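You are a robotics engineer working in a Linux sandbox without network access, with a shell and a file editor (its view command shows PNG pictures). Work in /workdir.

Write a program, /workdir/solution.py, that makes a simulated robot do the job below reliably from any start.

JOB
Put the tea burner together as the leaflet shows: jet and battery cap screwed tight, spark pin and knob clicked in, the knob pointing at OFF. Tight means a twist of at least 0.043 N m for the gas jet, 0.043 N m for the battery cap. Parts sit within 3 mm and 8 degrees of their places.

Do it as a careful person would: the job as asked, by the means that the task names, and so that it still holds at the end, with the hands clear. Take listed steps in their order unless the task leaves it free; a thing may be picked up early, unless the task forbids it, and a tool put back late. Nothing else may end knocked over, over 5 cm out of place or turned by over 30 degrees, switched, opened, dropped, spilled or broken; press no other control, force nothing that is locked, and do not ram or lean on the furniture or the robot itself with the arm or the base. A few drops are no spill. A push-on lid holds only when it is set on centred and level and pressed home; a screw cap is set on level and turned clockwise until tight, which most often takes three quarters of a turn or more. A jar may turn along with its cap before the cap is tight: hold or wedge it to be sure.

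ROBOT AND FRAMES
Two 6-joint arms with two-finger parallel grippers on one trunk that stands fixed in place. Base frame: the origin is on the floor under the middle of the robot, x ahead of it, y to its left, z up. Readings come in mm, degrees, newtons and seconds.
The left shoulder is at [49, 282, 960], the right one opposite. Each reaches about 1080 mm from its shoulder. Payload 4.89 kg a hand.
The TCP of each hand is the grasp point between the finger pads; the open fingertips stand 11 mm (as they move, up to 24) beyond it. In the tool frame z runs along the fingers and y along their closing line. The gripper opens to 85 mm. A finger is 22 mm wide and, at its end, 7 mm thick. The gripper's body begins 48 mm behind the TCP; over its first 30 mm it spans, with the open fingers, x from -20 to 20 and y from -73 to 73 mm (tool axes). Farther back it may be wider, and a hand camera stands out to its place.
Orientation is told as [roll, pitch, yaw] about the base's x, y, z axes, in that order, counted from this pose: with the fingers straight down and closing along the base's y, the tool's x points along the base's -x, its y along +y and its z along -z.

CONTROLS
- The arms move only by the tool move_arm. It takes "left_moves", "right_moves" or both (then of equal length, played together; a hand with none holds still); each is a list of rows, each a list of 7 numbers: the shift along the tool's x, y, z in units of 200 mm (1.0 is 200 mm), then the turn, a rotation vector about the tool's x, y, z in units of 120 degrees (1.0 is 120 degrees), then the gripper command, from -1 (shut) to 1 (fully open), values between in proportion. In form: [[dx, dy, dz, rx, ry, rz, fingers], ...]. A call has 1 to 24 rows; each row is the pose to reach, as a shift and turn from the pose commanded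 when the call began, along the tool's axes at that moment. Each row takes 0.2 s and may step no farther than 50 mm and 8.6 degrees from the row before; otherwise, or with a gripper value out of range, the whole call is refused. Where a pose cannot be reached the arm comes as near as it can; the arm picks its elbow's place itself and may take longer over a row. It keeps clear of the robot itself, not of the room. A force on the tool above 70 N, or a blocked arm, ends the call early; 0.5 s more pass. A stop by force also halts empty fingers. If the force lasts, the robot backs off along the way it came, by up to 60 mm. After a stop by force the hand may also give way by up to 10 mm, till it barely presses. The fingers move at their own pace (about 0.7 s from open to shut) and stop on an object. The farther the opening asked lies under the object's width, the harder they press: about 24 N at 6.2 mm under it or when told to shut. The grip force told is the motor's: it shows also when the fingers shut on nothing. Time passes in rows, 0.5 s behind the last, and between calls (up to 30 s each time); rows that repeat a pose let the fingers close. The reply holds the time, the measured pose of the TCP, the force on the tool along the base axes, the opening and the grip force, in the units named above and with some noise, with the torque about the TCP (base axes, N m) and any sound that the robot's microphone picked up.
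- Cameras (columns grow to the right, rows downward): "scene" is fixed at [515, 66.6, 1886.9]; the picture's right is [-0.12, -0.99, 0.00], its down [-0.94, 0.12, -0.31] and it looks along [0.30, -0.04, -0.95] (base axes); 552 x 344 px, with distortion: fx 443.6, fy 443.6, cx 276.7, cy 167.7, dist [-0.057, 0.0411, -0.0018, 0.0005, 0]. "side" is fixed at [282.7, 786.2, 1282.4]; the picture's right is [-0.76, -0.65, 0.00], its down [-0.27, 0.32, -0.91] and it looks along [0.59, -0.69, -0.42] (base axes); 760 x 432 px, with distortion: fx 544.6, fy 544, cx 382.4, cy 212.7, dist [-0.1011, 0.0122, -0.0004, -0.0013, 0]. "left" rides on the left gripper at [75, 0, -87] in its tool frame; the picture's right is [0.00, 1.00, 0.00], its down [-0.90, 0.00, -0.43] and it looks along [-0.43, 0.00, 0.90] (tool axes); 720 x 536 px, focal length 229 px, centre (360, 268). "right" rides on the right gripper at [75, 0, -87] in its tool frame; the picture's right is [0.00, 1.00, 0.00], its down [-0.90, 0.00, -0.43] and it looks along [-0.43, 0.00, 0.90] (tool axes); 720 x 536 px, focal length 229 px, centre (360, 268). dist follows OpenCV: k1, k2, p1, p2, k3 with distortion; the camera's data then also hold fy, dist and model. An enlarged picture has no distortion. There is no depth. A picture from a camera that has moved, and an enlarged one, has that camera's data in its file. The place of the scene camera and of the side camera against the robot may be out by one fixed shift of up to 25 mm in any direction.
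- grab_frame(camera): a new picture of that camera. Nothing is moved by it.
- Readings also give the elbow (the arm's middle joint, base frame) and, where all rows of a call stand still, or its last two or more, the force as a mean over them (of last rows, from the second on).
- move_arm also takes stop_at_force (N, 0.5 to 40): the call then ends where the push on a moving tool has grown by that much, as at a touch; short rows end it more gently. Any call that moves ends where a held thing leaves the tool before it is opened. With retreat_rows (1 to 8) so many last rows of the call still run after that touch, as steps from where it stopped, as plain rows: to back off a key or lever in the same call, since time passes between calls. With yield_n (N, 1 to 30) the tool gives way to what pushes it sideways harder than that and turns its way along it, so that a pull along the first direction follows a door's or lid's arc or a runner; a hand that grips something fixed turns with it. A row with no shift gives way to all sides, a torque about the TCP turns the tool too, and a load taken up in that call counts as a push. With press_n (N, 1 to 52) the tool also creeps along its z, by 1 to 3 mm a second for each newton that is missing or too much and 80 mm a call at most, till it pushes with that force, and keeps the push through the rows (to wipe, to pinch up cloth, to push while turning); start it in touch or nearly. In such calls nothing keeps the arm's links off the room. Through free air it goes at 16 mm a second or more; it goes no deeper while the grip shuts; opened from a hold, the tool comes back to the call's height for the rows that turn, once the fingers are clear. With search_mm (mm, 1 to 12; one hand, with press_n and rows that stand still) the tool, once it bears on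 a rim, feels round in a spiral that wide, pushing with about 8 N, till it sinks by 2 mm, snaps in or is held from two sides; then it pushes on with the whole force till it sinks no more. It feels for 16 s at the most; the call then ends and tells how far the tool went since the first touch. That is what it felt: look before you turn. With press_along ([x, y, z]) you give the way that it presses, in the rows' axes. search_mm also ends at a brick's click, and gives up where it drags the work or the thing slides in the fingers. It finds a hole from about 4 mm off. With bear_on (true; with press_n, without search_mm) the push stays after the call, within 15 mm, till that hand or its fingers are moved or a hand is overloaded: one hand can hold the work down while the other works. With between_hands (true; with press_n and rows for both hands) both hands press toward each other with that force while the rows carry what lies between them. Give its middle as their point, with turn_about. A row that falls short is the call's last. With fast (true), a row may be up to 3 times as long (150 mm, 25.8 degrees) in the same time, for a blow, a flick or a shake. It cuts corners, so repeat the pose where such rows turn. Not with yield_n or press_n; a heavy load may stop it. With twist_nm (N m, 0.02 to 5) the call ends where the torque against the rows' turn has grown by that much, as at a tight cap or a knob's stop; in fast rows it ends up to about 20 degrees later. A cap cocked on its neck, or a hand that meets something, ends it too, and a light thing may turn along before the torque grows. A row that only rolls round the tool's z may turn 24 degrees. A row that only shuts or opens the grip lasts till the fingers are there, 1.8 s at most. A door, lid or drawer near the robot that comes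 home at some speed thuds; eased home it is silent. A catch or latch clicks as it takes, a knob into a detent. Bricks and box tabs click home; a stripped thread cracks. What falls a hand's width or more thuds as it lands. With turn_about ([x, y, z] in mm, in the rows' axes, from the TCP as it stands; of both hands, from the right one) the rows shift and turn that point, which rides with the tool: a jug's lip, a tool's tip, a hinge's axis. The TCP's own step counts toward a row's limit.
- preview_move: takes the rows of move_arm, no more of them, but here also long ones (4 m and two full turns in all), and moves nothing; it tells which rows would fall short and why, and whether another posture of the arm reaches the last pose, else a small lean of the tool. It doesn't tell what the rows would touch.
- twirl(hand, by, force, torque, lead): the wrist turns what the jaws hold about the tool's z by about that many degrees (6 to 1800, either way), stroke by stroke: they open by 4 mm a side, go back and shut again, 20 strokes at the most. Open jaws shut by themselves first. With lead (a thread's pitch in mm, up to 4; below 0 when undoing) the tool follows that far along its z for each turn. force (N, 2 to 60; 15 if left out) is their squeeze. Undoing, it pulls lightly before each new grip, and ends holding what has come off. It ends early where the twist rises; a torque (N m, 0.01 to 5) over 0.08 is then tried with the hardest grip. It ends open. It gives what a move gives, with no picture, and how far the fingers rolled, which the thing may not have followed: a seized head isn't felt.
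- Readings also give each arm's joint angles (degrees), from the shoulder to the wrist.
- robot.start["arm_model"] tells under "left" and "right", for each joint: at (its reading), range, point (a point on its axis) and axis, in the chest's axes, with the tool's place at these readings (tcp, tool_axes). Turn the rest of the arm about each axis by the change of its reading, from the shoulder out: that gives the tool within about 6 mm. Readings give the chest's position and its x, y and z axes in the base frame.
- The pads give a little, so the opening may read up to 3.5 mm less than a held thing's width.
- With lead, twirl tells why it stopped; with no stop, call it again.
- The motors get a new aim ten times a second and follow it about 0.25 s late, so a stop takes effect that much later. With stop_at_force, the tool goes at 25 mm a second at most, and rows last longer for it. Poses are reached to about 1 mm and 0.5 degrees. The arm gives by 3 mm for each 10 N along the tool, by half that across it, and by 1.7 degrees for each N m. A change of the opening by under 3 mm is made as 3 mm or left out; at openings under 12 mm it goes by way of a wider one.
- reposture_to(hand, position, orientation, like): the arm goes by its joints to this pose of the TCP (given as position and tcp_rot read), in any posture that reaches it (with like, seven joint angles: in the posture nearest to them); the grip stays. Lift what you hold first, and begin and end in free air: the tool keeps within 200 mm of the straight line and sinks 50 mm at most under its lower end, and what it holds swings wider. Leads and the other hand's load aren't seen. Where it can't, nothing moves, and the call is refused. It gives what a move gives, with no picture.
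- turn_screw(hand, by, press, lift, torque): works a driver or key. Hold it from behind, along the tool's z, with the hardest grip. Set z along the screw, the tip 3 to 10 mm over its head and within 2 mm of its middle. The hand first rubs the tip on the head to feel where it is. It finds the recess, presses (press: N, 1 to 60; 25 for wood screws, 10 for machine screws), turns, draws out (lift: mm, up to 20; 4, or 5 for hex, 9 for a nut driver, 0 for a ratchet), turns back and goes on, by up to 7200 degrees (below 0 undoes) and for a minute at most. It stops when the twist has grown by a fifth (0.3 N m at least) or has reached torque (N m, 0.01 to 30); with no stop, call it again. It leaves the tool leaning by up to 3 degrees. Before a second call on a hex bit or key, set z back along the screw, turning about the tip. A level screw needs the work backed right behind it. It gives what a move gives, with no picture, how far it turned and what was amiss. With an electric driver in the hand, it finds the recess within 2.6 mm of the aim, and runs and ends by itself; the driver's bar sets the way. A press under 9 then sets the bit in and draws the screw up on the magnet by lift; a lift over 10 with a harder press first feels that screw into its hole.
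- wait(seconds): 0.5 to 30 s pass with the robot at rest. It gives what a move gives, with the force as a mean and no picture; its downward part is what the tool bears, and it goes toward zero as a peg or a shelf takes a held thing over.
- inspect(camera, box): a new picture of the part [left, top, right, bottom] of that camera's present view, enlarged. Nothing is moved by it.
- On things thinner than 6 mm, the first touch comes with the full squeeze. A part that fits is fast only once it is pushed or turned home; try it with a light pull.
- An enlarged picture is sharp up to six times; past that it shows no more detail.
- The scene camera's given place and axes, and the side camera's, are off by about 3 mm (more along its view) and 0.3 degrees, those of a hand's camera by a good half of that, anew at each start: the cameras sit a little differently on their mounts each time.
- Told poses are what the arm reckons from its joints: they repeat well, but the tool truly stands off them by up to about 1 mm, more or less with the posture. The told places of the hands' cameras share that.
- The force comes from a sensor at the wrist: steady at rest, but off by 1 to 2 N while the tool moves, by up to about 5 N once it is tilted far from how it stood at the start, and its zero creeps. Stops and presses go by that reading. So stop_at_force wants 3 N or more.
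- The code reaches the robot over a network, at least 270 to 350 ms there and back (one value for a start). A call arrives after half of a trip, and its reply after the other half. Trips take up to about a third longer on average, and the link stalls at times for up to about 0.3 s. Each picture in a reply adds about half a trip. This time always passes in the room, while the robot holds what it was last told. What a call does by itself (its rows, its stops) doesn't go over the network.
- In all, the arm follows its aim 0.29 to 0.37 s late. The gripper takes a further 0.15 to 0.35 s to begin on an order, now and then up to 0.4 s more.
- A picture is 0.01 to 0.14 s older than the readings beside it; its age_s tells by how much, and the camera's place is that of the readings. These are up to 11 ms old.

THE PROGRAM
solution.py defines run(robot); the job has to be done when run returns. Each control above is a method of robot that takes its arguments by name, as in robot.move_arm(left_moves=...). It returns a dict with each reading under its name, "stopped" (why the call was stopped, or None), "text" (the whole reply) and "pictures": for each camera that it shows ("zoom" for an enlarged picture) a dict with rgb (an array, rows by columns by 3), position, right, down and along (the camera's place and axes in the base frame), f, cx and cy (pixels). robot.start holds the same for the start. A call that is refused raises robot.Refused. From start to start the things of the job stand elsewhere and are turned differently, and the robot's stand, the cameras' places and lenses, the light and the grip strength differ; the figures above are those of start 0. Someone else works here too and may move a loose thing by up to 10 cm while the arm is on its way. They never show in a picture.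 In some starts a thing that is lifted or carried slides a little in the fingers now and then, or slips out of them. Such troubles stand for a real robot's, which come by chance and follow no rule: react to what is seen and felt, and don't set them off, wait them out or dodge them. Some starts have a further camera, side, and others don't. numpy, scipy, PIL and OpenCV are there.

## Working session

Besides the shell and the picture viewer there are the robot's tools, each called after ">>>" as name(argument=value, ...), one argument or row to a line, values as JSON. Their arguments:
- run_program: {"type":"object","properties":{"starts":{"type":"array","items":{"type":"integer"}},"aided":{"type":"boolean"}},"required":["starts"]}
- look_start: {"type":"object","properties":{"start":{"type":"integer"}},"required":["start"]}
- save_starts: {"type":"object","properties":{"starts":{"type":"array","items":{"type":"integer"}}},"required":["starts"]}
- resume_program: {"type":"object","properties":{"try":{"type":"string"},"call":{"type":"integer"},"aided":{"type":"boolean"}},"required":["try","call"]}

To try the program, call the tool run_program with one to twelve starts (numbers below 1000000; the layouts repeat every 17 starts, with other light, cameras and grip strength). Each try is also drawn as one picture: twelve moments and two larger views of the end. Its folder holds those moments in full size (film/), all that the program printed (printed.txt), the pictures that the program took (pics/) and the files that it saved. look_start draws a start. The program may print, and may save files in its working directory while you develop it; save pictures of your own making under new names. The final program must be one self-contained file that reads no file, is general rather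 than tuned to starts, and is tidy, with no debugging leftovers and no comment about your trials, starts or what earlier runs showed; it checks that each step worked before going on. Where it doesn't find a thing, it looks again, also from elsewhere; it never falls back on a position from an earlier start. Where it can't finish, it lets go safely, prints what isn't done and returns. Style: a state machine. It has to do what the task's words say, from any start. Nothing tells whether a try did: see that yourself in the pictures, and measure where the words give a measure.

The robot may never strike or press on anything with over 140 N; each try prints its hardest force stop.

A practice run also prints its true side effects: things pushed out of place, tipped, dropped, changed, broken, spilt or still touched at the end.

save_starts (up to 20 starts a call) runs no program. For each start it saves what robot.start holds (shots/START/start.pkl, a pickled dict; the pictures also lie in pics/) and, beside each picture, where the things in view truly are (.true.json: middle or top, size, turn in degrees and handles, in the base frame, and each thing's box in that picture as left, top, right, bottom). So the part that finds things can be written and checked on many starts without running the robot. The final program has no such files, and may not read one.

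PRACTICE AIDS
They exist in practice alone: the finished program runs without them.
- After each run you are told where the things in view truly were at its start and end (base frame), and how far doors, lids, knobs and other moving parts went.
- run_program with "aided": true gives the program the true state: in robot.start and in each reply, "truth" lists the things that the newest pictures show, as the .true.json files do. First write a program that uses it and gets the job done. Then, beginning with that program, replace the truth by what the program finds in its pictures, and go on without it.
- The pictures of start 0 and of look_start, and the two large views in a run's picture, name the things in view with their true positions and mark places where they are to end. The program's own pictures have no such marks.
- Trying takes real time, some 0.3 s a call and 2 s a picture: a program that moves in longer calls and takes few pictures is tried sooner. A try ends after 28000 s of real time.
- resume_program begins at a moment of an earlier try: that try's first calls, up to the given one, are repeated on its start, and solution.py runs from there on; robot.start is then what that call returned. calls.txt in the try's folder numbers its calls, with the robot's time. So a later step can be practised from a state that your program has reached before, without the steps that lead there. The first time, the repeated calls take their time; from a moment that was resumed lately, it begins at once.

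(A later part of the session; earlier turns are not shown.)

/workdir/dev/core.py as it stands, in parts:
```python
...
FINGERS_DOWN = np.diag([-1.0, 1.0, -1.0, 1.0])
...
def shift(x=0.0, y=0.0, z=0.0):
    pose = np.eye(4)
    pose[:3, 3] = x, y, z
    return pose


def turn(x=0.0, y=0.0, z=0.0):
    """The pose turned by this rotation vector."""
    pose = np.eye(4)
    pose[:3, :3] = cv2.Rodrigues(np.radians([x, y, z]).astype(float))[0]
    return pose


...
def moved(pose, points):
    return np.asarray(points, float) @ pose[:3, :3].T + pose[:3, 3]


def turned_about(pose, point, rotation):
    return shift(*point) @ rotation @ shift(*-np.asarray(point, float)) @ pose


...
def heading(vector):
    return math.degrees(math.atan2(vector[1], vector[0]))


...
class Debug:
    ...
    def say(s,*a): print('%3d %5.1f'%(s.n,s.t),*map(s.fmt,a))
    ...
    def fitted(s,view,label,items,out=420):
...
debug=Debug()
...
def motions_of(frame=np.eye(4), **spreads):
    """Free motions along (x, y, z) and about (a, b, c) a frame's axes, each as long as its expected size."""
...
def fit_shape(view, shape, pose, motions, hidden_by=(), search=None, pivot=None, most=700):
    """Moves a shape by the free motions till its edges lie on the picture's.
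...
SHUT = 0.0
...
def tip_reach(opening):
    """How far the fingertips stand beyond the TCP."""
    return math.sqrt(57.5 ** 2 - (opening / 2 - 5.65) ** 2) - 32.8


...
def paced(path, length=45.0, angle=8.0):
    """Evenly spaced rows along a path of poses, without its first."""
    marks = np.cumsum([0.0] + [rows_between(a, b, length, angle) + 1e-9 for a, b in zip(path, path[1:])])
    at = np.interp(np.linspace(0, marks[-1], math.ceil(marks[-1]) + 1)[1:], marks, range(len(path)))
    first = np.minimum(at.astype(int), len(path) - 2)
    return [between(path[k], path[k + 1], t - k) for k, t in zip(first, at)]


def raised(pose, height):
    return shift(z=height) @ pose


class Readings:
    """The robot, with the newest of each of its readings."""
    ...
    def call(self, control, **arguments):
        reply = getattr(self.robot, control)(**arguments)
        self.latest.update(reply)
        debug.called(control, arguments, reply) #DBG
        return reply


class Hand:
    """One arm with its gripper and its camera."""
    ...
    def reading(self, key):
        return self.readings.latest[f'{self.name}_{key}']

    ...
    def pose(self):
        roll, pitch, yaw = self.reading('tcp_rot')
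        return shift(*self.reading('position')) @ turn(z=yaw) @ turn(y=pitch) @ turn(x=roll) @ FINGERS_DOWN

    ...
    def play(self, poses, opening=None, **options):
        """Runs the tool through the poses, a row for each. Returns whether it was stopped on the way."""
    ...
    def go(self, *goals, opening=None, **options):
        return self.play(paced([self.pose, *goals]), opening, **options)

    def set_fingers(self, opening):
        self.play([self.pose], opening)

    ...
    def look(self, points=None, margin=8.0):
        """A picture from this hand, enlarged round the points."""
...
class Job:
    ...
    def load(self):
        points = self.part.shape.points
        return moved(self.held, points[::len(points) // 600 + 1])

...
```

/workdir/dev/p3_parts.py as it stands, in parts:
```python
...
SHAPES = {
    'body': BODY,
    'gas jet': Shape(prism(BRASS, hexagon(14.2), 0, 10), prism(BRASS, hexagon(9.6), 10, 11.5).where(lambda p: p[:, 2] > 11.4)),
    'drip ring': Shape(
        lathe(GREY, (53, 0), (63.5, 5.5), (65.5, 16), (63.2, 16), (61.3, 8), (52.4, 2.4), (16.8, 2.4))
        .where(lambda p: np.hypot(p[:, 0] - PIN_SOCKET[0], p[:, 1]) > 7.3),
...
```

```bash
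cd /workdir; cat dev/p4_vision.py dev/p5_arm.py
```

```text
# ---------------------------------------------------------------- fitting shapes to pictures

class View:
    """A picture with its camera; the camera's x is right, y is down and z is along."""

    def __init__(self, picture, camera=None):
        self.rgb = np.ascontiguousarray(picture['rgb'])
        self.height, self.width = self.rgb.shape[:2]
        self.focal = float(picture['f'])
        self.centre = np.array([picture['cx'] - 0.5, picture['cy'] - 0.5])
        if camera is None: #DBG
            camera = np.eye(4); camera[:3, :3] = np.array([picture['right'], picture['down'], picture['along']], float).T; camera[:3, 3] = picture['position'] #DBG
        self.axes, self.eye = camera[:3, :3].T, camera[:3, 3]
        self.tone = np.log(cv2.GaussianBlur(self.rgb.astype(np.float32), (0, 0), 0.8) + 20)
        self.blockers = np.zeros((0, 3))

    def project(self, points):
        """Pixels and depths of points."""
        local = (points - self.eye) @ self.axes.T
        depth = np.maximum(local[..., 2], 1.0)
        return self.centre + self.focal * local[..., :2] / depth[..., None], depth

    def inside(self, pixels, margin=0):
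        return np.all((pixels >= margin) & (pixels <= [self.width - 1 - margin, self.height - 1 - margin]), -1)

    def depth_test(self, solids, points, slack=1.5):
        """Which points have no solid in front of them; a solid is a cloud and how far to fatten it."""
        pixels, depth = self.project(points)
        cell = max(self.focal / np.median(depth), 1.0)
        size = (np.array([self.width, self.height]) / cell).astype(int) + 1
        nearest = np.full(size[::-1], 1e6, np.float32)
        for cloud, grow in solids:
            at, far = self.project(cloud)
            keep = self.inside(at) & (far > 1)
            at = (at[keep] / cell).astype(int)
            layer = np.full_like(nearest, 1e6)
            np.minimum.at(layer, (at[:, 1], at[:, 0]), far[keep].astype(np.float32))
            nearest = np.minimum(nearest, cv2.erode(layer, np.ones((2 * grow + 1,) * 2, np.uint8)))
        at = np.clip((pixels / cell).astype(int), 0, size - 1)
        return self.inside(pixels, 4) & (depth < nearest[at[:, 1], at[:, 0]] + slack)

    def visible_edges(self, shape, pose, hidden_by=()):
        edges = moved_edges(pose, shape.outline(moved(inv(pose), self.eye)))
        edges = edges[np.abs((unit(edges[:, 0] - self.eye) * edges[:, 1]).sum(1)) < 0.95]
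        if len(edges) == 0:
            return edges
        solids = [(moved(pose, shape.points), 0), (self.blockers, 2)] + [(cloud, 1) for cloud in hidden_by]
        return edges[self.depth_test(solids, edges[:, 0] + 1.2 * unit(edges[:, 2] + edges[:, 3]))]


class EdgeScan:
    """The strength of the picture's edges along the normal of each visible model edge."""

    def __init__(self, view, edges, pivot, motions, reach):
        points, tangents = edges[:, 0], edges[:, 1]
        pixels, depth = view.project(points)
        along = (view.project(points + 0.1 * tangents)[0] - pixels) * 10
        normals = unit(along)[:, ::-1] * [1, -1]
        self.scale = view.focal / np.median(depth)
        self.step = max(0.5, self.scale / 8)
        self.half = int(reach * self.scale / self.step) + 8
        self.offsets = np.arange(-self.half, self.half + 1) * self.step
        grid = (pixels[:, None] + self.offsets[None, :, None] * normals[:, None]).astype(np.float32)
        tone = cv2.remap(view.tone, grid[..., 0], grid[..., 1], cv2.INTER_LINEAR, borderMode=cv2.BORDER_REPLICATE)
        lag = max(1, round(1.0 / self.step))
        slope = np.linalg.norm(np.roll(tone, -lag, 1) - np.roll(tone, lag, 1), axis=2)
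        slope[:, :lag] = slope[:, -lag:] = 0
        side = 3 * lag
        ridge = np.maximum(slope - 0.5 * np.minimum(np.roll(slope, side, 1), np.roll(slope, -side, 1)), 0)
        self.strength = (ridge ** 2 / (ridge ** 2 + 0.15 ** 2)).astype(np.float32)
        peak = (slope > np.roll(slope, 1, 1)) & (slope >= np.roll(slope, -1, 1))
        before, after = np.roll(slope, 1, 1), np.roll(slope, -1, 1)
        self.peak_weight = self.strength * peak
        self.peak_at = self.offsets + self.step * peak * (after - before) / (2 * np.maximum(2 * slope - before - after, 1e-6))
        velocity = [m[:3] + np.cross(np.radians(m[3:]), points - pivot) for m in motions]
        self.gain = np.stack([((view.project(points + 0.05 * v)[0] - pixels) * normals).sum(1) * 20 for v in velocity], 1)

    def scores(self, trials, blur):
        """Mean edge strength for each row of trial motions."""
        width = 2 * int(blur * self.scale / self.step) + 1
        strength = cv2.blur(cv2.dilate(self.peak_weight, np.ones((1, width), np.uint8)), (width, 1))
        at = np.clip(np.rint(trials @ self.gain.T / self.step).astype(int) + self.half, 0, 2 * self.half)
        return strength[np.arange(len(strength)), at].mean(1)

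    def pull(self, motion, softness):
        """For each edge point, how firmly and to what offset the picture draws it."""
        sigma = max(softness * self.scale, 0.6)
        weight = self.peak_weight * np.exp(-0.5 * ((self.peak_at - (self.gain @ motion)[:, None]) / sigma) ** 2)
        total = weight.sum(1)
        return total / (total + 0.15) / sigma ** 2, (weight * self.peak_at).sum(1) / (total + 1e-9), total


def motions_of(frame=np.eye(4), **spreads):
    """Free motions along (x, y, z) and about (a, b, c) a frame's axes, each as long as its expected size."""
    rows = np.zeros((len(spreads), 6))
    for row, (name, spread) in zip(rows, spreads.items()):
        k = 'xyzabc'.index(name)
        row[k // 3 * 3:k // 3 * 3 + 3] = frame[:3, k % 3] * spread
    return rows


def fit_shape(view, shape, pose, motions, hidden_by=(), search=None, pivot=None, most=700):
    """Moves a shape by the free motions till its edges lie on the picture's.

    The first `search` motions are tried over their whole range before all are refined.
    Returns the pose and the share of the visible edges that the picture bears out.
    """
    pivot = moved(pose, shape.points.mean(0)) if pivot is None else pivot
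    radius = np.linalg.norm(moved(pose, shape.edges[:, 0]) - pivot, axis=1).mean()
    travel = np.linalg.norm(motions[:, :3], axis=1) + np.radians(np.linalg.norm(motions[:, 3:], axis=1)) * radius
    total = np.zeros(len(motions))

    def posed(amounts):
        motion = amounts @ motions
        return shift(*motion[:3]) @ turned_about(pose, pivot, turn(*motion[3:]))

    def scan(reach):
        seen = view.visible_edges(shape, posed(total), hidden_by)
        if len(seen) < 20:
            return None
        seen = seen[np.linspace(0, len(seen) - 1, min(most, len(seen))).astype(int)]
        return EdgeScan(view, seen, pivot + (total @ motions)[:3], motions, reach)

    span = 1.0
    while search and span * travel[:search].max() > 0.8:
        edges = scan(span * norm(travel[:search]))
        if edges is None:
            return pose, 0.0
        count = {1: 12, 2: 12, 3: 7}.get(search, 3)
        grain = max(span * travel[:search].max() / count, 0.4)
        axes = [np.linspace(-span, span, 2 * math.ceil(span * t / grain) + 1) for t in travel[:search]]
        trials = np.stack(np.meshgrid(*axes), -1).reshape(-1, search)
        trials = np.pad(trials, ((0, 0), (0, len(motions) - search)))
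        score = edges.scores(trials, grain * 0.6) - 0.01 * ((trials + total) ** 2).sum(1)
        total += trials[score.argmax()]
        span *= 0.35 if grain > 0.4 else 0.0
    for softness in ((0.8, 0.5), (0.35, 0.25)):
        edges = scan(3.0)
        if edges is None:
            return pose, 0.0
        step = np.zeros(len(motions))
        for soft in np.repeat(softness, 8):
            weight, target, found = edges.pull(step, soft)
            weight = weight * min(1.0, 40 / len(weight))
            normal = edges.gain.T @ (edges.gain * weight[:, None]) + np.eye(len(motions))
            step = np.linalg.solve(normal, edges.gain.T @ (weight * target) - total)
        total += step
    return posed(total), float(np.minimum(edges.pull(step, 0.4)[2], 1).mean())


# ---------------------------------------------------------------- the gripper and the arm

WIDE_OPEN = 85.0
SHUT = 0.0
PAD = 11.0


def tip_reach(opening):
    """How far the fingertips stand beyond the TCP."""
    return math.sqrt(57.5 ** 2 - (opening / 2 - 5.65) ** 2) - 32.8


def lattice(x0, x1, y0, y1, z0, z1, step):
    """Points on the faces of a box."""
    spans = [np.linspace(a, b, math.ceil(abs(b - a) / step) + 1) for a, b in ((x0, x1), (y0, y1), (z0, z1))]
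    points = np.stack(np.meshgrid(*spans), -1).reshape(-1, 3)
    return points[np.any((points == [x0, y0, z0]) | (points == [x1, y1, z1]), axis=1)]


@functools.lru_cache(64)
def gripper_points(opening, step):
    """The gripper in the tool frame; the farther from the tips, the coarser."""
    inner, tip = opening / 2, tip_reach(opening)
    finger = np.vstack([
        lattice(-PAD, PAD, inner, inner + 7, tip - 37, tip, step),
        lattice(-7.5, 7.5, inner + 7, inner + 13.5, tip - 25, tip - 7, step * 1.5),
        lattice(-7.5, 7.5, inner + 7, inner + 16, tip - 40, tip - 25, step * 1.5),
        lattice(-19, 19, inner, inner + 19, tip - 55, tip - 36, step * 2),
        lattice(-19, 19, inner / 2, inner + 30, tip - 70, tip - 48, step * 2)])
    return np.vstack([finger, finger * [1, -1, 1], lattice(-20, 20, -70, 70, -95, -48, step * 3)])


HOUSING = np.vstack([
    *[circle(40, z, 20) for z in range(-95, -300, -30)],
    lattice(-55, -37, -18, 18, -120, -80, 18), lattice(58, 98, -17, 17, -120, -81, 12)])


def pad_edges(opening):
    """The edges of the finger pads that the hand's own camera sees."""
    inner, tip = opening / 2, tip_reach(opening) - 0.5
    lines = [((PAD, inner + y, tip - 35), (PAD, inner + y, tip - 5)) for y in (1.7, 6.8)] + [
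        ((PAD, inner + 1.7, tip - 37), (PAD, inner + 6.8, tip - 37)),
        ((10, inner, tip - 1.3), (10, inner + 6.8, tip - 1.3)),
        ((-7, inner, tip), (7, inner, tip)),
        ((-PAD, inner, tip - 35), (-PAD, inner, tip - 5))]
    edges = np.vstack([edge_line(*np.multiply(line, [1, side, 1]), -UP, -UP) for line in lines for side in (-1, 1)])
    return Shape().add(edges[:, 0], GREY, edges)


def rows_between(a, b, length=45.0, angle=8.0):
    """How many rows it takes from pose a to pose b."""
    return max(norm(b[:3, 3] - a[:3, 3]) / length, norm(turn_of(inv(a) @ b)) / angle)


def between(a, b, share):
    pose = a @ turn(*turn_of(inv(a) @ b) * share)
    pose[:3, 3] = a[:3, 3] + share * (b[:3, 3] - a[:3, 3])
    return pose


def paced(path, length=45.0, angle=8.0):
    """Evenly spaced rows along a path of poses, without its first."""
    marks = np.cumsum([0.0] + [rows_between(a, b, length, angle) + 1e-9 for a, b in zip(path, path[1:])])
    at = np.interp(np.linspace(0, marks[-1], math.ceil(marks[-1]) + 1)[1:], marks, range(len(path)))
    first = np.minimum(at.astype(int), len(path) - 2)
    return [between(path[k], path[k + 1], t - k) for k, t in zip(first, at)]


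def raised(pose, height):
    return shift(z=height) @ pose


class Readings:
    """The robot, with the newest of each of its readings."""

    def __init__(self, robot):
        self.robot = robot
        self.latest = dict(robot.start)

    def call(self, control, **arguments):
        reply = getattr(self.robot, control)(**arguments)
        self.latest.update(reply)
        debug.called(control, arguments, reply) #DBG
        return reply


class Hand:
    """One arm with its gripper and its camera."""

    ARM, WRIST, TOOL, SIDESTEP = 817.0, 100.0, 242.0, 134.0

    def __init__(self, readings, name):
        self.readings, self.name = readings, name
        self.base = np.add(readings.latest['chest position'], readings.latest['arm_model'][name]['point'][0])
        self.side = math.copysign(1.0, self.base[1])
        self.asked = WIDE_OPEN
        picture = readings.latest['pictures'][name]
        camera = shift(*picture['position'])
        camera[:3, :3] = np.transpose([picture['right'], picture['down'], picture['along']])
        self.mount = inv(self.pose) @ camera
        self.lens = View(picture, camera)
        self.calibrate(self.lens)

    def calibrate(self, view):
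        """Finds where the camera truly sits from how it sees the finger pads."""
        seen, score = fit_shape(view, pad_edges(self.opening), self.pose, motions_of(self.pose, x=5, y=5, z=6), search=3)
        if score > 0.45:
            self.mount = inv(seen) @ self.pose @ self.mount
        debug.say('calibrated', self.name, self.mount[:3, 3], score) #DBG

    def reading(self, key):
        return self.readings.latest[f'{self.name}_{key}']

    @property
    def pose(self):
        roll, pitch, yaw = self.reading('tcp_rot')
        return shift(*self.reading('position')) @ turn(z=yaw) @ turn(y=pitch) @ turn(x=roll) @ FINGERS_DOWN

    @property
    def opening(self):
        return float(self.reading('grip_width'))

    @property
    def force(self):
        return np.array(self.reading('wrist_force'), float)

    def bearing(self, points):
        """The heading of the arm's plane, in radians, with the wrist at these points."""
        x, y = np.moveaxis(points[..., :2] - self.base[:2], -1, 0)
        return np.arctan2(y, x) + self.side * np.arcsin(self.SIDESTEP / np.maximum(np.hypot(x, y), 200))

    def posture(self, poses):
        """For tool poses: the reach to spare, the last joint's angle, and the places of the wrist's joints."""
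        x, z = poses[..., :3, 0], poses[..., :3, 2]
        third = poses[..., :3, 3] - self.TOOL * z
        bearing = self.bearing(third)
        across = np.stack([-np.sin(bearing), np.cos(bearing), 0 * bearing], -1)
        link = unit(np.cross(z, across))
        second = third - self.WRIST * link
        first = second + self.side * self.SIDESTEP * across
        roll = np.degrees(np.arctan2((np.cross(x, link) * z).sum(-1), -(link * x).sum(-1)))
        return self.ARM - np.linalg.norm(first - self.base, axis=-1), roll, np.stack([first, second, third], -2)

    def within_reach(self, pose, spare=6.0):
        """The pose, drawn toward the shoulder as far as need be."""
        short = max(spare - self.posture(pose)[0], 0.0)
        return shift(*unit((self.base - pose[:3, 3]) * [1, 1, 0]) * short * 1.1) @ pose

    def blend(self, start, goal):
        """Poses from start to goal that turn the way the last joint allows."""
        leans, yaws = [], []
        for pose in (start, goal):
            lean = swing(-UP, pose[:3, 2])
            _, roll, wrist = self.posture(pose)
            nearest = math.degrees(self.bearing(wrist[2])) - roll
            leans.append(turn_of(lean))
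            yaws.append(nearest + wrap(heading(-(inv(lean) @ pose)[:3, 0]) - nearest))
        count = 2 + math.ceil(max(rows_between(start, goal, 15, 5), abs(yaws[1] - yaws[0]) / 8))
        return [shift(*place) @ turn(*lean) @ turn(z=yaw) @ FINGERS_DOWN for place, lean, yaw in zip(
            np.linspace(start[:3, 3], goal[:3, 3], count), np.linspace(*leans, count), np.linspace(*yaws, count))]

    def play(self, poses, opening=None, **options):
        """Runs the tool through the poses, a row for each. Returns whether it was stopped on the way."""
        self.asked = self.asked if opening is None else opening
        fingers = float(np.clip(2 * self.asked / WIDE_OPEN - 1, -1, 1))
        while len(poses):
            steps = [inv(self.pose) @ pose for pose in poses[:24]]
            count = next((k for k, step in enumerate(steps) if norm(turn_of(step)) > 165), len(steps))
            rows = [[*map(float, step[:3, 3] / 200), *map(float, turn_of(step) / 120), fingers] for step in steps[:count]]
            if self.readings.call('move_arm', **{f'{self.name}_moves': rows}, **options)['stopped']:
                return True
            poses = poses[count:]
            poses = paced([self.pose, poses[0]], 70, 12) + poses[1:] if len(poses) and options.get('fast') else (
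                paced([self.pose, poses[0]], 49, 8.5) + poses[1:] if len(poses) else poses)
        return False

    def go(self, *goals, opening=None, **options):
        return self.play(paced([self.pose, *goals]), opening, **options)

    def set_fingers(self, opening):
        self.play([self.pose], opening)

    def route(self, goal, relief, load=NO_POINTS, fast=False):
        """Rows that rise, cross over everything in the way, and come straight down on the goal."""
        start = self.pose
        bulk = np.vstack([gripper_points(round(self.opening), 4), gripper_points(round(self.asked), 4), HOUSING, load])
        path = self.blend(start, goal)
        for _ in range(2):
            path = [path[0], *map(self.within_reach, path[1:-1]), path[-1]]
            lifts = np.maximum(relief.overlap(np.array(path), bulk, ROOMY) + 14, 0)
            heights = np.array([pose[2, 3] for pose in path])
            path = [raised(pose, lift) for pose, lift in zip(path, arch(heights + lifts) - heights)]
        pace = (70, 15) if fast else (45, 8)
        rise, descent = ([*paced(ends, *pace)] if rows_between(*ends) > 0.02 else []
                         for ends in ([start, path[0]], [path[-1], goal]))
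        across = paced(path, *pace)
        return rise + rise[-1:] + across + across[-1:] + descent + descent[-1:]

    def travel(self, goal, relief, load=NO_POINTS, opening=None):
        fast = len(load) == 0
        self.asked = self.asked if opening is None else opening
        return self.play(self.route(goal, relief, load, fast), **({'fast': True} if fast else {}))

    def look(self, points=None, margin=8.0):
        """A picture from this hand, enlarged round the points."""
        camera = self.pose @ self.mount
        frame = np.array([self.lens.width, self.lens.height], float)
        middle, size = frame / 2, frame
        if points is not None:
            local = moved(inv(camera), points)
            depth = np.maximum(local[:, 2:], 20)
            low, high = (np.clip(extreme(frame / 2 + self.lens.focal * (local[:, :2] + sign * margin) / depth, 0), 0, frame)
                         for extreme, sign in ((np.min, -1), (np.max, 1)))
            size = frame * max(((high - low) / frame).max(), 1 / 6)
            middle = np.clip((low + high) / 2, size / 2, frame - size / 2)
        corners = [int(round(edge)) for edge in (*middle - size / 2, *middle + size / 2)]
        view = View(self.readings.call('inspect', camera=self.name, box=corners)['pictures']['zoom'], camera)
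        view.blockers = moved(self.pose, gripper_points(round(self.opening), 1.2))
        debug.looked(self, view) #DBG
        return view


def arch(heights):
    """The lowest curve over the heights that never sags."""
    heights = np.array(heights, float)
    for a in range(len(heights)):
        for b in range(a + 2, len(heights)):
            heights[a:b + 1] = np.maximum(heights[a:b + 1], np.linspace(heights[a], heights[b], b - a + 1))
    return heights
```

```bash
cd /workdir; cat dev/p6_plan.py dev/p8_job.py dev/dbg.py dev/aid.py dev/build.sh dev/mk.sh dev/fake.py
```

```text
# ---------------------------------------------------------------- planning

TIGHT, SNUG, EASY, ROOMY, WRIST_ROOM = 1.5, 4.5, 10.5, 19.5, 60.0
ROUND = tuple(range(0, 360, 15))
QUARTERS = (0, 90, 180, 270)
LEANS = (0, 6, -6, 12, -12, 18, -18, 25, -25, 33, -33)


class Relief:
    """The height of whatever stands on the table, cell by cell."""

    CELL, CORNER, SIZE = 1.5, np.array([350.0, -900.0]), np.array([700, 1200])

    def __init__(self, table, clouds):
        self.table = table
        self.heights = np.full(self.SIZE, table, np.float32)
        self.grown = {}
        for cloud in clouds:
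            np.maximum.at(self.heights, self.cells(cloud), cloud[:, 2].astype(np.float32))

    def cells(self, points):
        at = np.clip(((points[..., :2] - self.CORNER) / self.CELL).astype(int), 0, self.SIZE - 1)
        return at[..., 0], at[..., 1]

    def under(self, points, margin):
        """The greatest height within the margin round each point."""
        if margin not in self.grown:
            width = 2 * round(margin / self.CELL) + 1
            form = cv2.MORPH_ELLIPSE if margin < ROOMY else cv2.MORPH_RECT
            self.grown[margin] = cv2.dilate(self.heights, cv2.getStructuringElement(form, (width, width)))
        return self.grown[margin][self.cells(points)]

    def overlap(self, poses, points, margin):
        """For each pose, how far it must rise for the points that ride with it to be clear."""
        world = points @ np.swapaxes(poses[..., :3, :3], -1, -2) + poses[..., None, :3, 3]
        return (self.under(world, margin) - world[..., 2]).max(-1)


@dataclass
class Grip:
    """A way to hold a part: the tool's pose in the part's frame, and the openings on it and round it."""
    tool: np.ndarray
    width: float
    opening: float
    cost: float


def pinches(point, width, floor, yaws=(0,), leans=LEANS, roll=0.0, cost=0.0, rest=np.eye(4)):
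    """Grips whose pads meet the part round a point, and reach down to the floor's height.

    They are laid out for the part resting as `rest` has it, at yaw 0 closing along y.
    """
    grips = []
    for lean in leans:
        sine, cosine = abs(math.sin(math.radians(lean))), math.cos(math.radians(lean))
        depth = point[2] - floor
        behind = depth * sine / cosine
        ahead = min(depth * cosine / max(sine, 1e-6), 2 * PAD / cosine - behind)
        corner = shift(x=(ahead - behind) / 2, z=-depth)
        pad = corner @ turn(y=abs(lean)) @ shift(x=-PAD, z=tip_reach(width)) @ FINGERS_DOWN
        pad = turn(z=180) @ pad @ turn(z=180) if lean < 0 else pad
        for yaw in yaws:
            tool = inv(rest) @ shift(*point) @ turn(z=yaw) @ turn(x=roll) @ pad
            grips += [Grip(tool, width, min(width + gap, WIDE_OPEN), cost + extra) for gap, extra in ((16, 0), (8, 1.5))]
    return grips


def about_axis(grips, angles):
    return [Grip(turn(z=a) @ g.tool, g.width, g.opening, g.cost) for a in angles for g in grips]


def lying(radius, length):
    """The pose of a rod lying along x with its middle over the origin."""
    return shift(z=radius) @ turn(y=90) @ shift(z=-length / 2)


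@dataclass
class Part:
    """A part, its place on the body, the turns that leave it alike, and how it is held and fastened."""
    name: str
    seat: np.ndarray
    entry: float
    symmetry: tuple
    grips: list
    fastening: str = 'rests'
    seat_turns: tuple = None

    @property
    def shape(self):
        return SHAPES[self.name]


def on_deck(x, y, z):
    return shift(x, y, DECK + z)


BOTH_WAYS = (0, 180)
PIN_LYING = lying(5, 39)
PARTS = [
    Part('gas jet', on_deck(0, 0, 13), 5.5, tuple(range(0, 360, 60)), pinches((0, 0, 6), 14.2, 1.8, yaws=(90,)), 'screws', ROUND),
    Part('drip ring', on_deck(0, 0, 0), 9, (0,),
         about_axis(pinches((0, 63.6, 12), 4.8, 7.5, roll=-9) + pinches((0, 63.6, 12), 4.8, 7.5, yaws=(180,), roll=9), ROUND)),
    Part('spark pin', on_deck(*PIN_SOCKET, 1.3), 7.5, ROUND,
         pinches((0, 0, 26), 10, 14, leans=(0, 12, -12, 25, -25))
         + pinches((3, 0, 5), 10, 1, BOTH_WAYS, (0, 20, -20, 36, -36, 45, -45, 54, -54), rest=PIN_LYING), 'clicks'),
    Part('burner cup', on_deck(0, 0, 3), 11, ROUND, pinches((0, 0, 27), 58, 20)),
    Part('flame ring', on_deck(0, 0, 30), 7, ROUND, pinches((0, 0, 11.5), 58, 7.2)),
    Part('burner cap', on_deck(0, 0, 40), 7, ROUND, pinches((0, 0, 9), 54, 7.0)),
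    Part('pan support', on_deck(0, 0, 0.5), 5, QUARTERS,
         about_axis(pinches((0, 60, 58), 45.5, 46, BOTH_WAYS), (45,))
         + about_axis(pinches((72, 0, 54), 5, 40, BOTH_WAYS, cost=3), (45,))),
    Part('trivet', on_deck(0, 0, 57.5), 8, QUARTERS, pinches((29, 0, 16), 4.6, 10, BOTH_WAYS)),
    Part('knob collar', on_deck(*VALVE, 0), 9, ROUND, pinches((0, 0, 5), 48, 1.5)),
    Part('gas knob', on_deck(*VALVE, 8.5), 12, (0,), pinches((0, 0, 19), 11.5, 13, BOTH_WAYS), 'clicks'),
    Part('battery', on_deck(*BATTERY_TUBE, -24), 36, ROUND, pinches((0, 0, 44), 14.2, 39)),
    Part('battery cap', on_deck(*BATTERY_TUBE, 4), 10, ROUND, pinches((0, 0, 16), 30, 10), 'screws'),
]


def strain(hand, poses, grip, relief):
    """How awkward each tool pose is for the hand, and infinite where it can't be had."""
    spare, roll, wrist = hand.posture(poses)
    tilt = np.degrees(np.arccos(np.clip(-poses[:, 2, 2], -1, 1)))
    cost = np.where((spare > 8) & (np.abs(roll) < 163) & (tilt < 58), (roll / 130) ** 2 + (tilt / 20) ** 2, np.inf)
    cost[(relief.under(wrist, WRIST_ROOM) + WRIST_ROOM > wrist[..., 2]).any(1)] = np.inf
    left = np.flatnonzero(np.isfinite(cost))
    if len(left):
        poses = poses[left]
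        fingers = np.vstack([gripper_points(round(grip.opening), 4), gripper_points(round(grip.width), 4)])
        lifted = poses.copy()
        lifted[:, 2, 3] += np.maximum(relief.overlap(poses, np.vstack([fingers, HOUSING]), ROOMY) + 14, 45)
        spare = hand.posture(lifted)[0]
        hits = (relief.overlap(poses, fingers, TIGHT) > -0.3) | (relief.overlap(poses, HOUSING, EASY) > -5)
        cost[left] += (np.where(hits | (spare < 3), np.inf, np.maximum(25 - spare, 0) / 12)
                       + 2.5 * (relief.overlap(poses, fingers, SNUG) > 0) + 0.8 * (relief.overlap(poses, fingers, EASY) > 0)
                       + 1.5 * (relief.overlap(poses, HOUSING, ROOMY) > -15))
    return cost


def best_turn(hand, grip, poses, relief):
    """Of the part's equivalent poses, the one that suits the grip best, after its cost."""
    costs = strain(hand, poses @ grip.tool, grip, relief)
    return costs.min(), poses[costs.argmin()]


def turns_of(pose, angles):
    return np.array([pose @ turn(z=a) for a in angles])


@dataclass
class Move:
    """One carry of a part by one hand: to its seat, or to a place where it can be gripped anew."""
    hand: Hand
    grip: Grip
    source: np.ndarray
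    target: np.ndarray
    final: bool


def plan_move(hands, part, pose, seat, relief, rests):
    """The first carry of the easiest way to the seat; `rests` yields poses to put the part down in."""
    sources, seats = turns_of(pose, part.symmetry), turns_of(seat, part.seat_turns or part.symmetry)
    picks, places, best, move = [], [], np.inf, None
    for hand in hands:
        for grip in part.grips:
            (taking, source), (placing, target) = (best_turn(hand, grip, poses, relief) for poses in (sources, seats))
            picks.append((taking + grip.cost, hand, grip, source))
            places.append((placing + grip.cost, hand, grip))
            if taking + placing + grip.cost < best:
                best, move = taking + placing + grip.cost, Move(hand, grip, source, target, True)
    picks, places = ([o for o in sorted(options, key=lambda o: o[0])[:12] if np.isfinite(o[0])] for options in (picks, places))
    if not picks or not places or best <= picks[0][0] + places[0][0] + 5:
        return move, best
    for rest, cost in rests():
        poses = turns_of(rest, part.symmetry)
        second = min(placing + best_turn(hand, grip, poses, relief)[0] for placing, hand, grip in places)
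        for taking, hand, grip, source in picks if cost + second + picks[0][0] + 5 < best else ():
            dropping, target = best_turn(hand, grip, poses, relief)
            if taking + dropping + second + cost + 5 < best:
                best, move = taking + dropping + second + cost + 5, Move(hand, grip, source, target, False)
    return move, best


# ---------------------------------------------------------------- the job

class Job:
    def __init__(self, robot):
        self.readings = Readings(robot)
        self.hands = [Hand(self.readings, name) for name in ('left', 'right')]
        self.table = 740.0
        self.poses = {}
        self.placed = []
        self.part = self.move = self.held = None

    @property
    def hand(self):
        return self.move.hand

    def clouds(self, *without):
        return [moved(pose, SHAPES[name].points) for name, pose in self.poses.items() if name not in without]

    def relief(self, *without):
        return Relief(self.table, self.clouds(*without))

    def load(self):
        points = self.part.shape.points
        return moved(self.held, points[::len(points) // 600 + 1])

    def seat(self):
        mate = MATES.get(self.part.name, 'body')
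        seat = self.poses['body'] @ self.part.seat
        if mate != 'body':
            nominal = self.poses['body'] @ BY_NAME[mate].seat
            seat = shift(*(self.poses[mate] - nominal)[:2, 3]) @ seat
        return seat

    def rests(self):
        shape = self.part.shape.points
        rest = PIN_LYING if self.part.name == 'spark pin' else np.eye(4)
        radius = np.hypot(*moved(rest, shape)[:, :2].T).max()
        relief = self.relief(self.part.name)
        free = cv2.distanceTransform((relief.heights < self.table + 1).astype(np.uint8), cv2.DIST_L2, 5) * relief.CELL
        spots = np.stack(np.meshgrid(np.arange(630 + radius, 1000, 20), np.arange(-560, 560, 20)), -1).reshape(-1, 2)
        room = free[relief.cells(spots)] - radius
        cost = np.linalg.norm(spots - self.poses[self.part.name][:2, 3], axis=1) / 250 + np.maximum(60 - room, 0) / 25
        cost[room < 12] = np.inf
        for _ in range(5):
            k = cost.argmin()
            if not np.isfinite(cost[k]):
                return
            spot, price = spots[k], cost[k]
            cost[np.linalg.norm(spots - spot, axis=1) < 90] = np.inf
            for yaw in ROUND if self.part.name == 'spark pin' else range(0, 360 // len(self.part.symmetry), 15):
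                yield shift(*spot, self.table) @ turn(z=yaw) @ rest, price

    def park(self, hand):
        spot = shift(470, hand.side * 400, 980) @ FINGERS_DOWN
        if norm((hand.pose - spot)[:3, 3]) > 30:
            hand.travel(spot, self.relief())

    def plan(self, hands=None):
        part = self.part
        self.move, cost = plan_move(hands or self.hands, part, self.poses[part.name], self.seat(), self.relief(part.name), self.rests)
        if self.move is None:
            debug.say('NO PLAN', part.name)
            return None
        m = self.move
        debug.say('PLAN', part.name, m.hand.name, 'final', m.final, 'cost', cost, 'w', m.grip.width, m.grip.opening, 'pick', m.source @ m.grip.tool, 'place', m.target @ m.grip.tool)
        for hand in self.hands:
            if hand is not self.hand:
                self.park(hand)
        return self.approach

    def approach(self):
        part, hand, move = self.part, self.hand, self.move
        relief = self.relief()
        tool = move.source @ move.grip.tool
        lift = max(relief.overlap(tool, gripper_points(round(move.grip.opening), 4), ROOMY) + 15, 30)
        hand.travel(hand.within_reach(raised(tool, lift)), relief, opening=move.grip.opening)
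        view = hand.look(moved(move.source, part.shape.points[::50]), 12)
        turning = {'c': 8} if len(part.symmetry) < len(ROUND) or tilt_of(move.source) > 45 else {}
        pose, score = fit_shape(view, part.shape, move.source, motions_of(x=7, y=7, **turning, z=0.5), self.clouds(part.name), 2 + len(turning))
        debug.say('SEEN', part.name, pose, score, 'moved', (pose - move.source)[:3, 3])
        debug.fitted(view, 'seen ' + part.name, [(part.name, part.shape, pose)])
        pose[2, 3] = move.source[2, 3]
        self.poses[part.name] = move.source = pose
        return self.pick

    def pick(self):
        part, hand, move = self.part, self.hand, self.move
        tool = move.source @ move.grip.tool
        above = raised(tool, min((hand.pose - tool)[2, 3], 30))
        if hand.go(above, tool, stop_at_force=8):
            debug.say('BLOCKED')
        hand.set_fingers(SHUT)
        self.held = inv(hand.pose) @ move.source
        self.held = shift(y=(inv(move.grip.tool) - self.held)[1, 3] * 0) @ inv(tool) @ move.source @ shift()
        debug.say('GRIPPED', hand.opening, 'expected', move.grip.width, 'off', (hand.pose - tool)[:3, 3])
        self.held = shift(*((inv(hand.pose) @ move.source - self.held)[:3, 3] * [1, 0, 1])) @ self.held
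        del self.poses[part.name]
        return self.carry

    def carry(self):
        part, hand, move = self.part, self.hand, self.move
        height = part.entry + 12 if move.final else 15
        hand.travel(raised(move.target, height) @ inv(self.held), self.relief(), self.load())
        self.sight()
        return self.lower

    def sight(self):
        part, hand, move = self.part, self.hand, self.move
        expected = hand.pose @ self.held
        mate = MATES.get(part.name, 'body')
        near = moved(move.target, circle(32, part.entry, 10))
        view = hand.look(np.vstack([moved(expected, part.shape.points[::50]), near]))
        pivot = moved(expected, moved(move.grip.tool, [0, 0, tip_reach(move.grip.width) - 5]))
        pose, score = fit_shape(view, part.shape, expected, motions_of(hand.pose, x=3, b=5, z=2, y=0.5, a=3, c=3), (), 3, pivot)
        change = inv(hand.pose) @ pose @ inv(self.held)
        debug.say('HELD', pose, score, 'shift', (inv(hand.pose) @ pose - self.held)[:3, 3], 'turn', turn_of(change))
        self.held = inv(hand.pose) @ pose
        items = [(part.name, part.shape, pose)]
        if move.final:
            before = self.seat()
            hidden = self.clouds(mate) + [moved(pose, part.shape.points)]
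            found, score = fit_shape(view, SHAPES[mate], self.poses[mate], motions_of(x=2.5, y=2.5, c=0.3, z=0.3), hidden, 2, move.target[:3, 3])
            debug.say('MATE', found, score, 'moved', (found - self.poses[mate])[:3, 3])
            items.append((mate, SHAPES[mate], found))
            if score > 0.25:
                self.poses[mate] = found
            move.target = self.seat() @ inv(before) @ move.target
        debug.fitted(view, 'held ' + part.name, items)

    def height(self):
        return (self.hand.pose @ self.held - self.move.target)[2, 3]

    def lower(self):
        part, hand, move = self.part, self.hand, self.move
        tool = move.target @ inv(self.held)
        entry = part.entry if move.final else 2
        rows = paced([hand.pose, raised(tool, entry + 6)], 6, 2)
        rows += rows[-1:] + paced([rows[-1], raised(tool, min(entry, 12) + 2)], 5) + paced([raised(tool, min(entry, 12) + 2), raised(tool, -6)], 2)
        stopped = hand.play(rows, stop_at_force=5)
        debug.say('LOWERED', stopped, 'height', self.height(), 'off', (hand.pose @ self.held - move.target)[:2, 3])
        return self.release

    def release(self):
        part, hand, move = self.part, self.hand, self.move
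        self.poses[part.name] = raised(move.target, self.height())
        hand.set_fingers(move.grip.opening)
        hand.go(hand.within_reach(raised(hand.pose, 45)))
        self.held = None
        return self.check

    def check(self):
        part, hand, move = self.part, self.hand, self.move
        view = hand.look(moved(move.target, part.shape.points[::50]), 25)
        turning = {'c': 8} if len(part.symmetry) < len(ROUND) or tilt_of(move.target) > 45 else {}
        pose, score = fit_shape(view, part.shape, self.poses[part.name], motions_of(x=3, y=3, **turning, z=2, a=2, b=2), self.clouds(part.name), 2 + len(turning))
        debug.say('CHECK', part.name, pose, score, 'off', (pose - move.target)[:3, 3])
        debug.fitted(view, 'check ' + part.name, [(part.name, part.shape, pose)])
        return None


BY_NAME = {part.name: part for part in PARTS}
MATES = {'flame ring': 'burner cup', 'burner cap': 'flame ring', 'trivet': 'pan support'}
import pickle, time
class Debug:
    def __init__(s): s.n=0; s.t=0; s.k=0; s.views=[]; s.truth={}
    def fmt(s,a):
        if isinstance(a,np.ndarray) and a.shape==(4,4): return '[%.1f %.1f %.1f | yaw %.1f tilt %.1f]'%(*a[:3,3],heading(a[:3,0]),tilt_of(a))
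        if isinstance(a,np.ndarray): return str(np.round(a,2).tolist())
        if isinstance(a,(float,np.floating)): return '%.2f'%a
        return str(a)
    def say(s,*a): print('%3d %5.1f'%(s.n,s.t),*map(s.fmt,a))
    def called(s,control,args,reply):
        s.n+=1; s.t=reply.get('time',s.t)
        for t in reply.get('truth') or []: s.truth[t['name']]=t
        if control in('inspect','grab_frame'): return
        h='left' if 'left_moves' in args or args.get('hand')=='left' else 'right'
        opts={k:(np.round(v,2).tolist() if isinstance(v,list) else v) for k,v in args.items() if 'moves' not in k and k!='hand'}
        extra=[l for l in reply['text'].split('\n') if l and not l.startswith(('left','right','chest','time','truth'))]
        s.say('   ',control[:5],h[0],len(args.get(h+'_moves',[])),opts or '',reply[h+'_position'],reply[h+'_tcp_rot'],'F',reply[h+'_wrist_force'],'T',reply[h+'_torque'],'w',reply[h+'_grip_width'],reply[h+'_gripper_force'],' | '.join(extra)[:420])
    def looked(s,hand,view):
        view.tag=s.n
        c=np.eye(4); c[:3,:3]=view.axes.T; c[:3,3]=view.eye
        s.views.append(dict(n=s.n,hand=hand.name,camera=c,tool=hand.pose,opening=hand.opening,fits=[]))
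    def fitted(s,view,label,items,out=420):
        for r in s.views:
            if r['n']==getattr(view,'tag',None): r['fits'].append((label,[(n,p) for n,_,p in items]))
        pickle.dump(s.views,open('views.pkl','wb'))
        im=np.clip(view.rgb[::-1,::-1,::-1]*1.3,0,255).astype(np.uint8).copy()
        for _,sh,p in items:
            e=view.visible_edges(sh,p,[moved(q,x.points) for _,x,q in items if x is not sh])[:,0]
            for u in [view.width-1,view.height-1]-view.project(e)[0]:
                cv2.circle(im,(int(u[0]*16),int(u[1]*16)),12,(0,255,0),-1,cv2.LINE_AA,4)
        cv2.putText(im,'%d %s'%(s.n,label),(5,28),0,0.9,(0,255,255),2)
        s.k+=1; cv2.imwrite('fit_%03d_%02d.jpg'%(s.n,s.k%100),im)
debug=Debug()

NAMES={'tea burner body':'body','tea pan trivet':'trivet','parts block':'block'}
def poses_of(T):
    P={}
    for n,t in T.items():
        n=NAMES.get(n,n); c=t['centre']
        if n not in SHAPES: continue
        p=shift(c[0],c[1],t['foot_top_z'][0])@turn(z=t['yaw']+(90 if n in('body','drip ring','gas knob','block') else 0))
        if n=='body': p=p@shift(21.7)
        if n=='spark pin' and t['tilt']>45: p=shift(c[0],c[1],740)@turn(z=t['yaw'])@PIN_LYING
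        P[n]=p
    return P
def steps(job,name,*which):
    job.part=BY_NAME[name]
    for w in which: getattr(job,w)()
cd /workdir/dev; cat p1*.py dbg.py p[2-9]*.py > core.py
cd /workdir/dev; sh build.sh; cat core.py aid.py $1 > ../solution.py; python -m py_compile ../solution.py
"""kinematic stand-in for catching plain coding errors"""
import pickle,sys,os,importlib.util,numpy as np,json
sys.path.insert(0,'/workdir'); from summ import truth
sp=importlib.util.spec_from_file_location('sol','/workdir/solution.py'); S=importlib.util.module_from_spec(sp); sys.modules['sol']=S; sp.loader.exec_module(S)
from scipy.spatial.transform import Rotation as Rot
class Fake:
    class Refused(Exception): pass
    def __init__(s,k):
        s.start=pickle.load(open(f'/workdir/shots/{k}/start.pkl','rb')); s.start['truth']=list(truth(k).values()); s.s=dict(s.start); s.s['text']=''
    def pose(s,h):
        T=S.shift(*s.s[h+'_position']); T[:3,:3]=Rot.from_euler('xyz',s.s[h+'_tcp_rot'],degrees=True).as_matrix(); return T@S.FINGERS_DOWN
    def move_arm(s,**k):
        for h in('left','right'):
            if h+'_moves' in k:
                rows=np.array(k[h+'_moves']); assert 1<=len(rows)<=24; T0=s.pose(h); prev=np.eye(4); m=3 if k.get('fast') else 1
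                for r in rows:
                    D=S.shift(*r[:3]*200)@S.turn(*r[3:6]*120); d=S.inv(prev)@D; prev=D
                    assert S.norm(d[:3,3])<=50*m and S.norm(S.turn_of(d))<=8.6*m,(d,len(rows))
                T=T0@D; s.s[h+'_position']=T[:3,3].round(1).tolist(); s.s[h+'_tcp_rot']=Rot.from_matrix((T@S.FINGERS_DOWN)[:3,:3]).as_euler('xyz',degrees=True).round(1).tolist()
                s.s[h+'_grip_width']=(rows[-1,6]+1)*42.5; s.s['time']+=0.9+0.2*len(rows)
        return dict(s.s)
    def twirl(s,**k): return dict(s.s)
    def wait(s,**k): return dict(s.s)
    def inspect(s,camera,box):
        p=dict(s.start['pictures'][camera]); k=720/(box[2]-box[0]); p['f']*=k; p['cx']=(360-box[0])*k; p['cy']=(268-box[1])*k; p['rgb']=p['rgb']*0
        return {'pictures':{'zoom':p},'text':''}
os.makedirs('/tmp/fk',exist_ok=True); os.chdir('/tmp/fk'); S.run(Fake(int(sys.argv[1])))
```

```bash
cd /workdir; ls runs/010_start1 runs/009_start1 | head -60; cat runs/010_start1/calls.txt | tail -8 | cut -c1-200; python - <<'E'
import pickle
s=pickle.load(open('shots/1/start.pkl','rb'))
print(s.keys()); print(s['arm_model']['right']); print(s['text'][:1500])
E
cat summ.py; cat dev/t8.py
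```

```text
runs/009_start1:
calls.txt
film
film.png
fit_003_01.jpg
fit_007_02.jpg
fit_013_03.jpg
fit_015_04.jpg
fit_019_05.jpg
fit_023_06.jpg
fit_025_07.jpg
fit_029_08.jpg
fit_033_09.jpg
fit_035_10.jpg
fit_039_11.jpg
fit_043_12.jpg
pics
printed.txt
solution.py
views.pkl

runs/010_start1:
calls.txt
film
film.png
fit_003_01.jpg
fit_007_02.jpg
fit_012_03.jpg
fit_023_04.jpg
fit_034_05.jpg
fit_045_06.jpg
fit_056_07.jpg
fit_067_08.jpg
pics
printed.txt
solution.py
views.pkl
63 131.0 s wait
64 134.4 s move_arm
65 135.7 s wait
66 137.3 s move_arm
67 137.6 s inspect
68 139.7 s move_arm
69 140.9 s move_arm
70 142.5 s move_arm
dict_keys(['stopped', 'text', 'time', 'left_position', 'left_tcp_rot', 'left_wrist_force', 'left_torque', 'left_grip_width', 'left_gripper_force', 'left_joint angles', 'left_elbow', 'right_position', 'right_tcp_rot', 'right_wrist_force', 'right_torque', 'right_grip_width', 'right_gripper_force', 'right_joint angles', 'right_elbow', 'chest position', 'chest axes', 'pictures', 'arm_model'])
{'at': [-3.8, 4.97, 0.0, 100.94, 105.93, 90.0, -3.8], 'range': [[-170.0, 170.0], [-95.0, 112.0], [0.0, 0.0], [2.0, 164.0], [-66.0, 273.0], [-170.0, 170.0], [-175.0, 175.0]], 'point': [[60.0, -420.0, 0.0], [69.2, -282.3, 0.0], [69.2, -282.3, 0.0], [97.2, -415.5, 423.4], [473.3, -440.5, 316.0], [481.8, -313.7, 316.0], [581.6, -320.4, 216.0]], 'axis': [[0.0, 0.0, 1.0], [0.0663, 0.9978, 0.0], [0.0, 0.0, 0.0], [0.0663, 0.9978, 0.0], [-0.0663, -0.9978, 0.0], [-0.9978, 0.0663, -0.0005], [0.0005, 0.0, -1.0]], 'slides': [False, False, False, False, False, False, False], 'tcp': [581.7, -320.4, 74.0], 'tool_axes': [[-1.0, 0.0, -0.0005], [0.0, 1.0, 0.0], [0.0005, 0.0, -1.0]]}
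time: 0.0
left_position: [529.4, 182.7, 1021.8]
left_tcp_rot: [0.0, 0.1, 0.0]
left_wrist_force: [0.0, 0.0, 0.0]
left_torque: [0.0, 0.0, 0.0]
left_grip_width: 85.3
left_gripper_force: 0.0
left_joint angles: [12.0, 4.8, 0.0, 102.9, 107.7, 90.0, 12.0]
left_elbow: [93.2, 406.0, 1383.0]
right_position: [581.8, -320.5, 1033.9]
right_tcp_rot: [0.0, 0.0, 0.0]
right_wrist_force: [0.0, 0.0, 0.0]
right_torque: [0.0, 0.0, 0.0]
right_grip_width: 85.3
right_gripper_force: 0.0
right_joint angles: [-3.8, 5.0, 0.0, 100.9, 105.9, 90.0, -3.8]
right_elbow: [97.0, -415.1, 1382.9]
chest position: [0.0, -0.1, 960.0]
chest axes: [[1.0, 0.0, 0.0], [0.0, 1.0, 0.0], [0.0, 0.0, 1.0]]
import json,pickle,numpy as np,os
def truth(s):
    T={}
    for c in ['scene','side','left','right']:
        try:
            for t in json.load(open(f'/workdir/shots/{s}/pics/000_{c}.true.json'))['things']: T[t['name']]=t
        except Exception as e: pass
    return T
if __name__=='__main__':
  for s in sorted(map(int,os.listdir('shots')),key=lambda s:(s%17,s)):
    st=pickle.load(open(f'shots/{s}/start.pkl','rb'))
    T=truth(s)
    f=lambda n:(T[n]['centre'],T[n]['yaw'],T[n]['tilt']) if n in T else None
    print(s%17,s,len(st['pictures']),st['pictures']['scene']['rgb'].shape[:2],st['pictures']['left']['rgb'].shape[:2],st['pictures']['left']['f'],f('tea burner body'),f('spark pin'),f('parts block'),f('battery')[0])
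from dv import *
import pickle,sys
sys.path.insert(0,'/workdir'); from summ import truth
class R: pass
exec(open("/workdir/dev/aid.py").read())
if __name__=='__main__':
  for s in map(int,sys.argv[1:]):
    r=R(); r.start=pickle.load(open(f'/workdir/shots/{s}/start.pkl','rb')); rd=Readings(r)
    hands=[Hand(rd,h) for h in('left','right')]
    T={}
    for k in (s,s+17,s+34):
        if os.path.exists(f'/workdir/shots/{k}'): T.update(truth(k))
    P=poses_of(T)
    for part in PARTS:
        if part.name not in P: print(part.name,'unseen'); continue
        t=time.time()
        rel=Relief(740,[moved(p,SHAPES[n].points) for n,p in P.items() if n!=part.name])
        m,c=plan_move(hands,part,P[part.name],P['body']@part.seat,rel,lambda:[])
        d=lambda p:'tilt %2d spare %3d roll %4d'%(180-tilt_of(p),*m.hand.posture(p)[:2])
        print(s,'%-12s'%part.name,'%.1f'%c,(m.hand.name,m.grip.width,m.grip.opening,d(m.source@m.grip.tool),d(m.target@m.grip.tool)) if m else None,'%.1fs'%(time.time()-t))
        P[part.name]=P['body']@part.seat
```

```bash
cd /workdir/dev; python - <<'E'
import pickle,base64,zlib,numpy as np
s=pickle.load(open('../shots/1/start.pkl','rb'))
stub={k:s[k] for k in s if k not in('pictures','text')}
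stub['pictures']={h:{k:(v.tolist() if isinstance(v,np.ndarray) else v) for k,v in s['pictures'][h].items() if k!='rgb'} for h in('left','right')}
open('x3.py','w').write('STUB=%r\n'%stub+'''
def run(robot):
    class R0: pass
    for p in STUB['pictures'].values(): p['rgb']=np.zeros((536,720,3),np.uint8)
    now=robot.start; r0=R0(); r0.start=STUB
    rd=Readings(r0); R=Hand(rd,'right'); R.mount[:3,3]=[74.59,0.46,-86.98]; rd.robot=robot; rd.latest.update(now); call=rd.call
    axis=np.array([862.7,-162.3,824.7]); sh=SHAPES['gas jet']
    def arc(start,by,step,drop=0):
        n=math.ceil(abs(by)/step)
        return [raised(turned_about(start,axis,turn(z=-by*k/n)),-drop*k/n) for k in range(1,n+1)]
    R.set_fingers(SHUT)
    home=R.pose
    R.play([raised(home,2)]*3); R.play([home]*3)
    R.play([raised(home,-2)]*3); R.play([home]*3)
    hard=0
    for stroke in range(4):
        p=home
        for k in range(9):
            rows=arc(p,20,7,0.04); p=rows[-1]
            R.play(rows+[p]*2)
            if abs(R.reading('torque')[2])>0.12: hard+=1
            if hard>3: break
        R.set_fingers(26)
        view=R.look(moved(shift(*axis),sh.points[::50]),5)
        q,s=fit_shape(view,sh,shift(*axis)@turn(z=heading(R.pose[:3,0])+90),motions_of(z=2,c=30),(),2); debug.say('JET',q,s); debug.fitted(view,'jet',[('gas jet',sh,q)])
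        if hard>3: break
        home=raised(home,-0.36)
        R.play(paced([R.pose,p])+arc(p,-180,8)[:-1]+[home]*2)
        R.set_fingers(SHUT)
    R.set_fingers(30)
    R.go(raised(R.pose,60))
    # pose errors
    base=shift(700,-300,900)@FINGERS_DOWN
    R.go(base,opening=0)
    for d in [(0,0,0),(0,0,0),(1,0,0),(1,0,0),(-1,0,0),(0,1,0),(0,-1,0),(0,0,20),(0,0,0),(0,0,-20),(0,0,0),(30,0,0),(-30,0,0),(0,0,0)]:
        call('move_arm',right_moves=[[d[0]/200,d[1]/200,d[2]/200,0,0,0,-1]]); debug.say(d)
    # pad corner
    lean=lambda x,z:shift(x,-400,z)@turn(y=-45)@FINGERS_DOWN@shift(z=-tip_reach(0))
    R.go(lean(640,900)); R.go(lean(640,760)); R.play(paced([R.pose,lean(640,742)],1),stop_at_force=4)
    debug.say('corner',moved(R.pose,[11,0,tip_reach(0)]),moved(R.pose,[-11,0,tip_reach(0)]))
    R.go(lean(640,900))
''')
E
sh mk.sh x3.py
```

```text
(no output)
```

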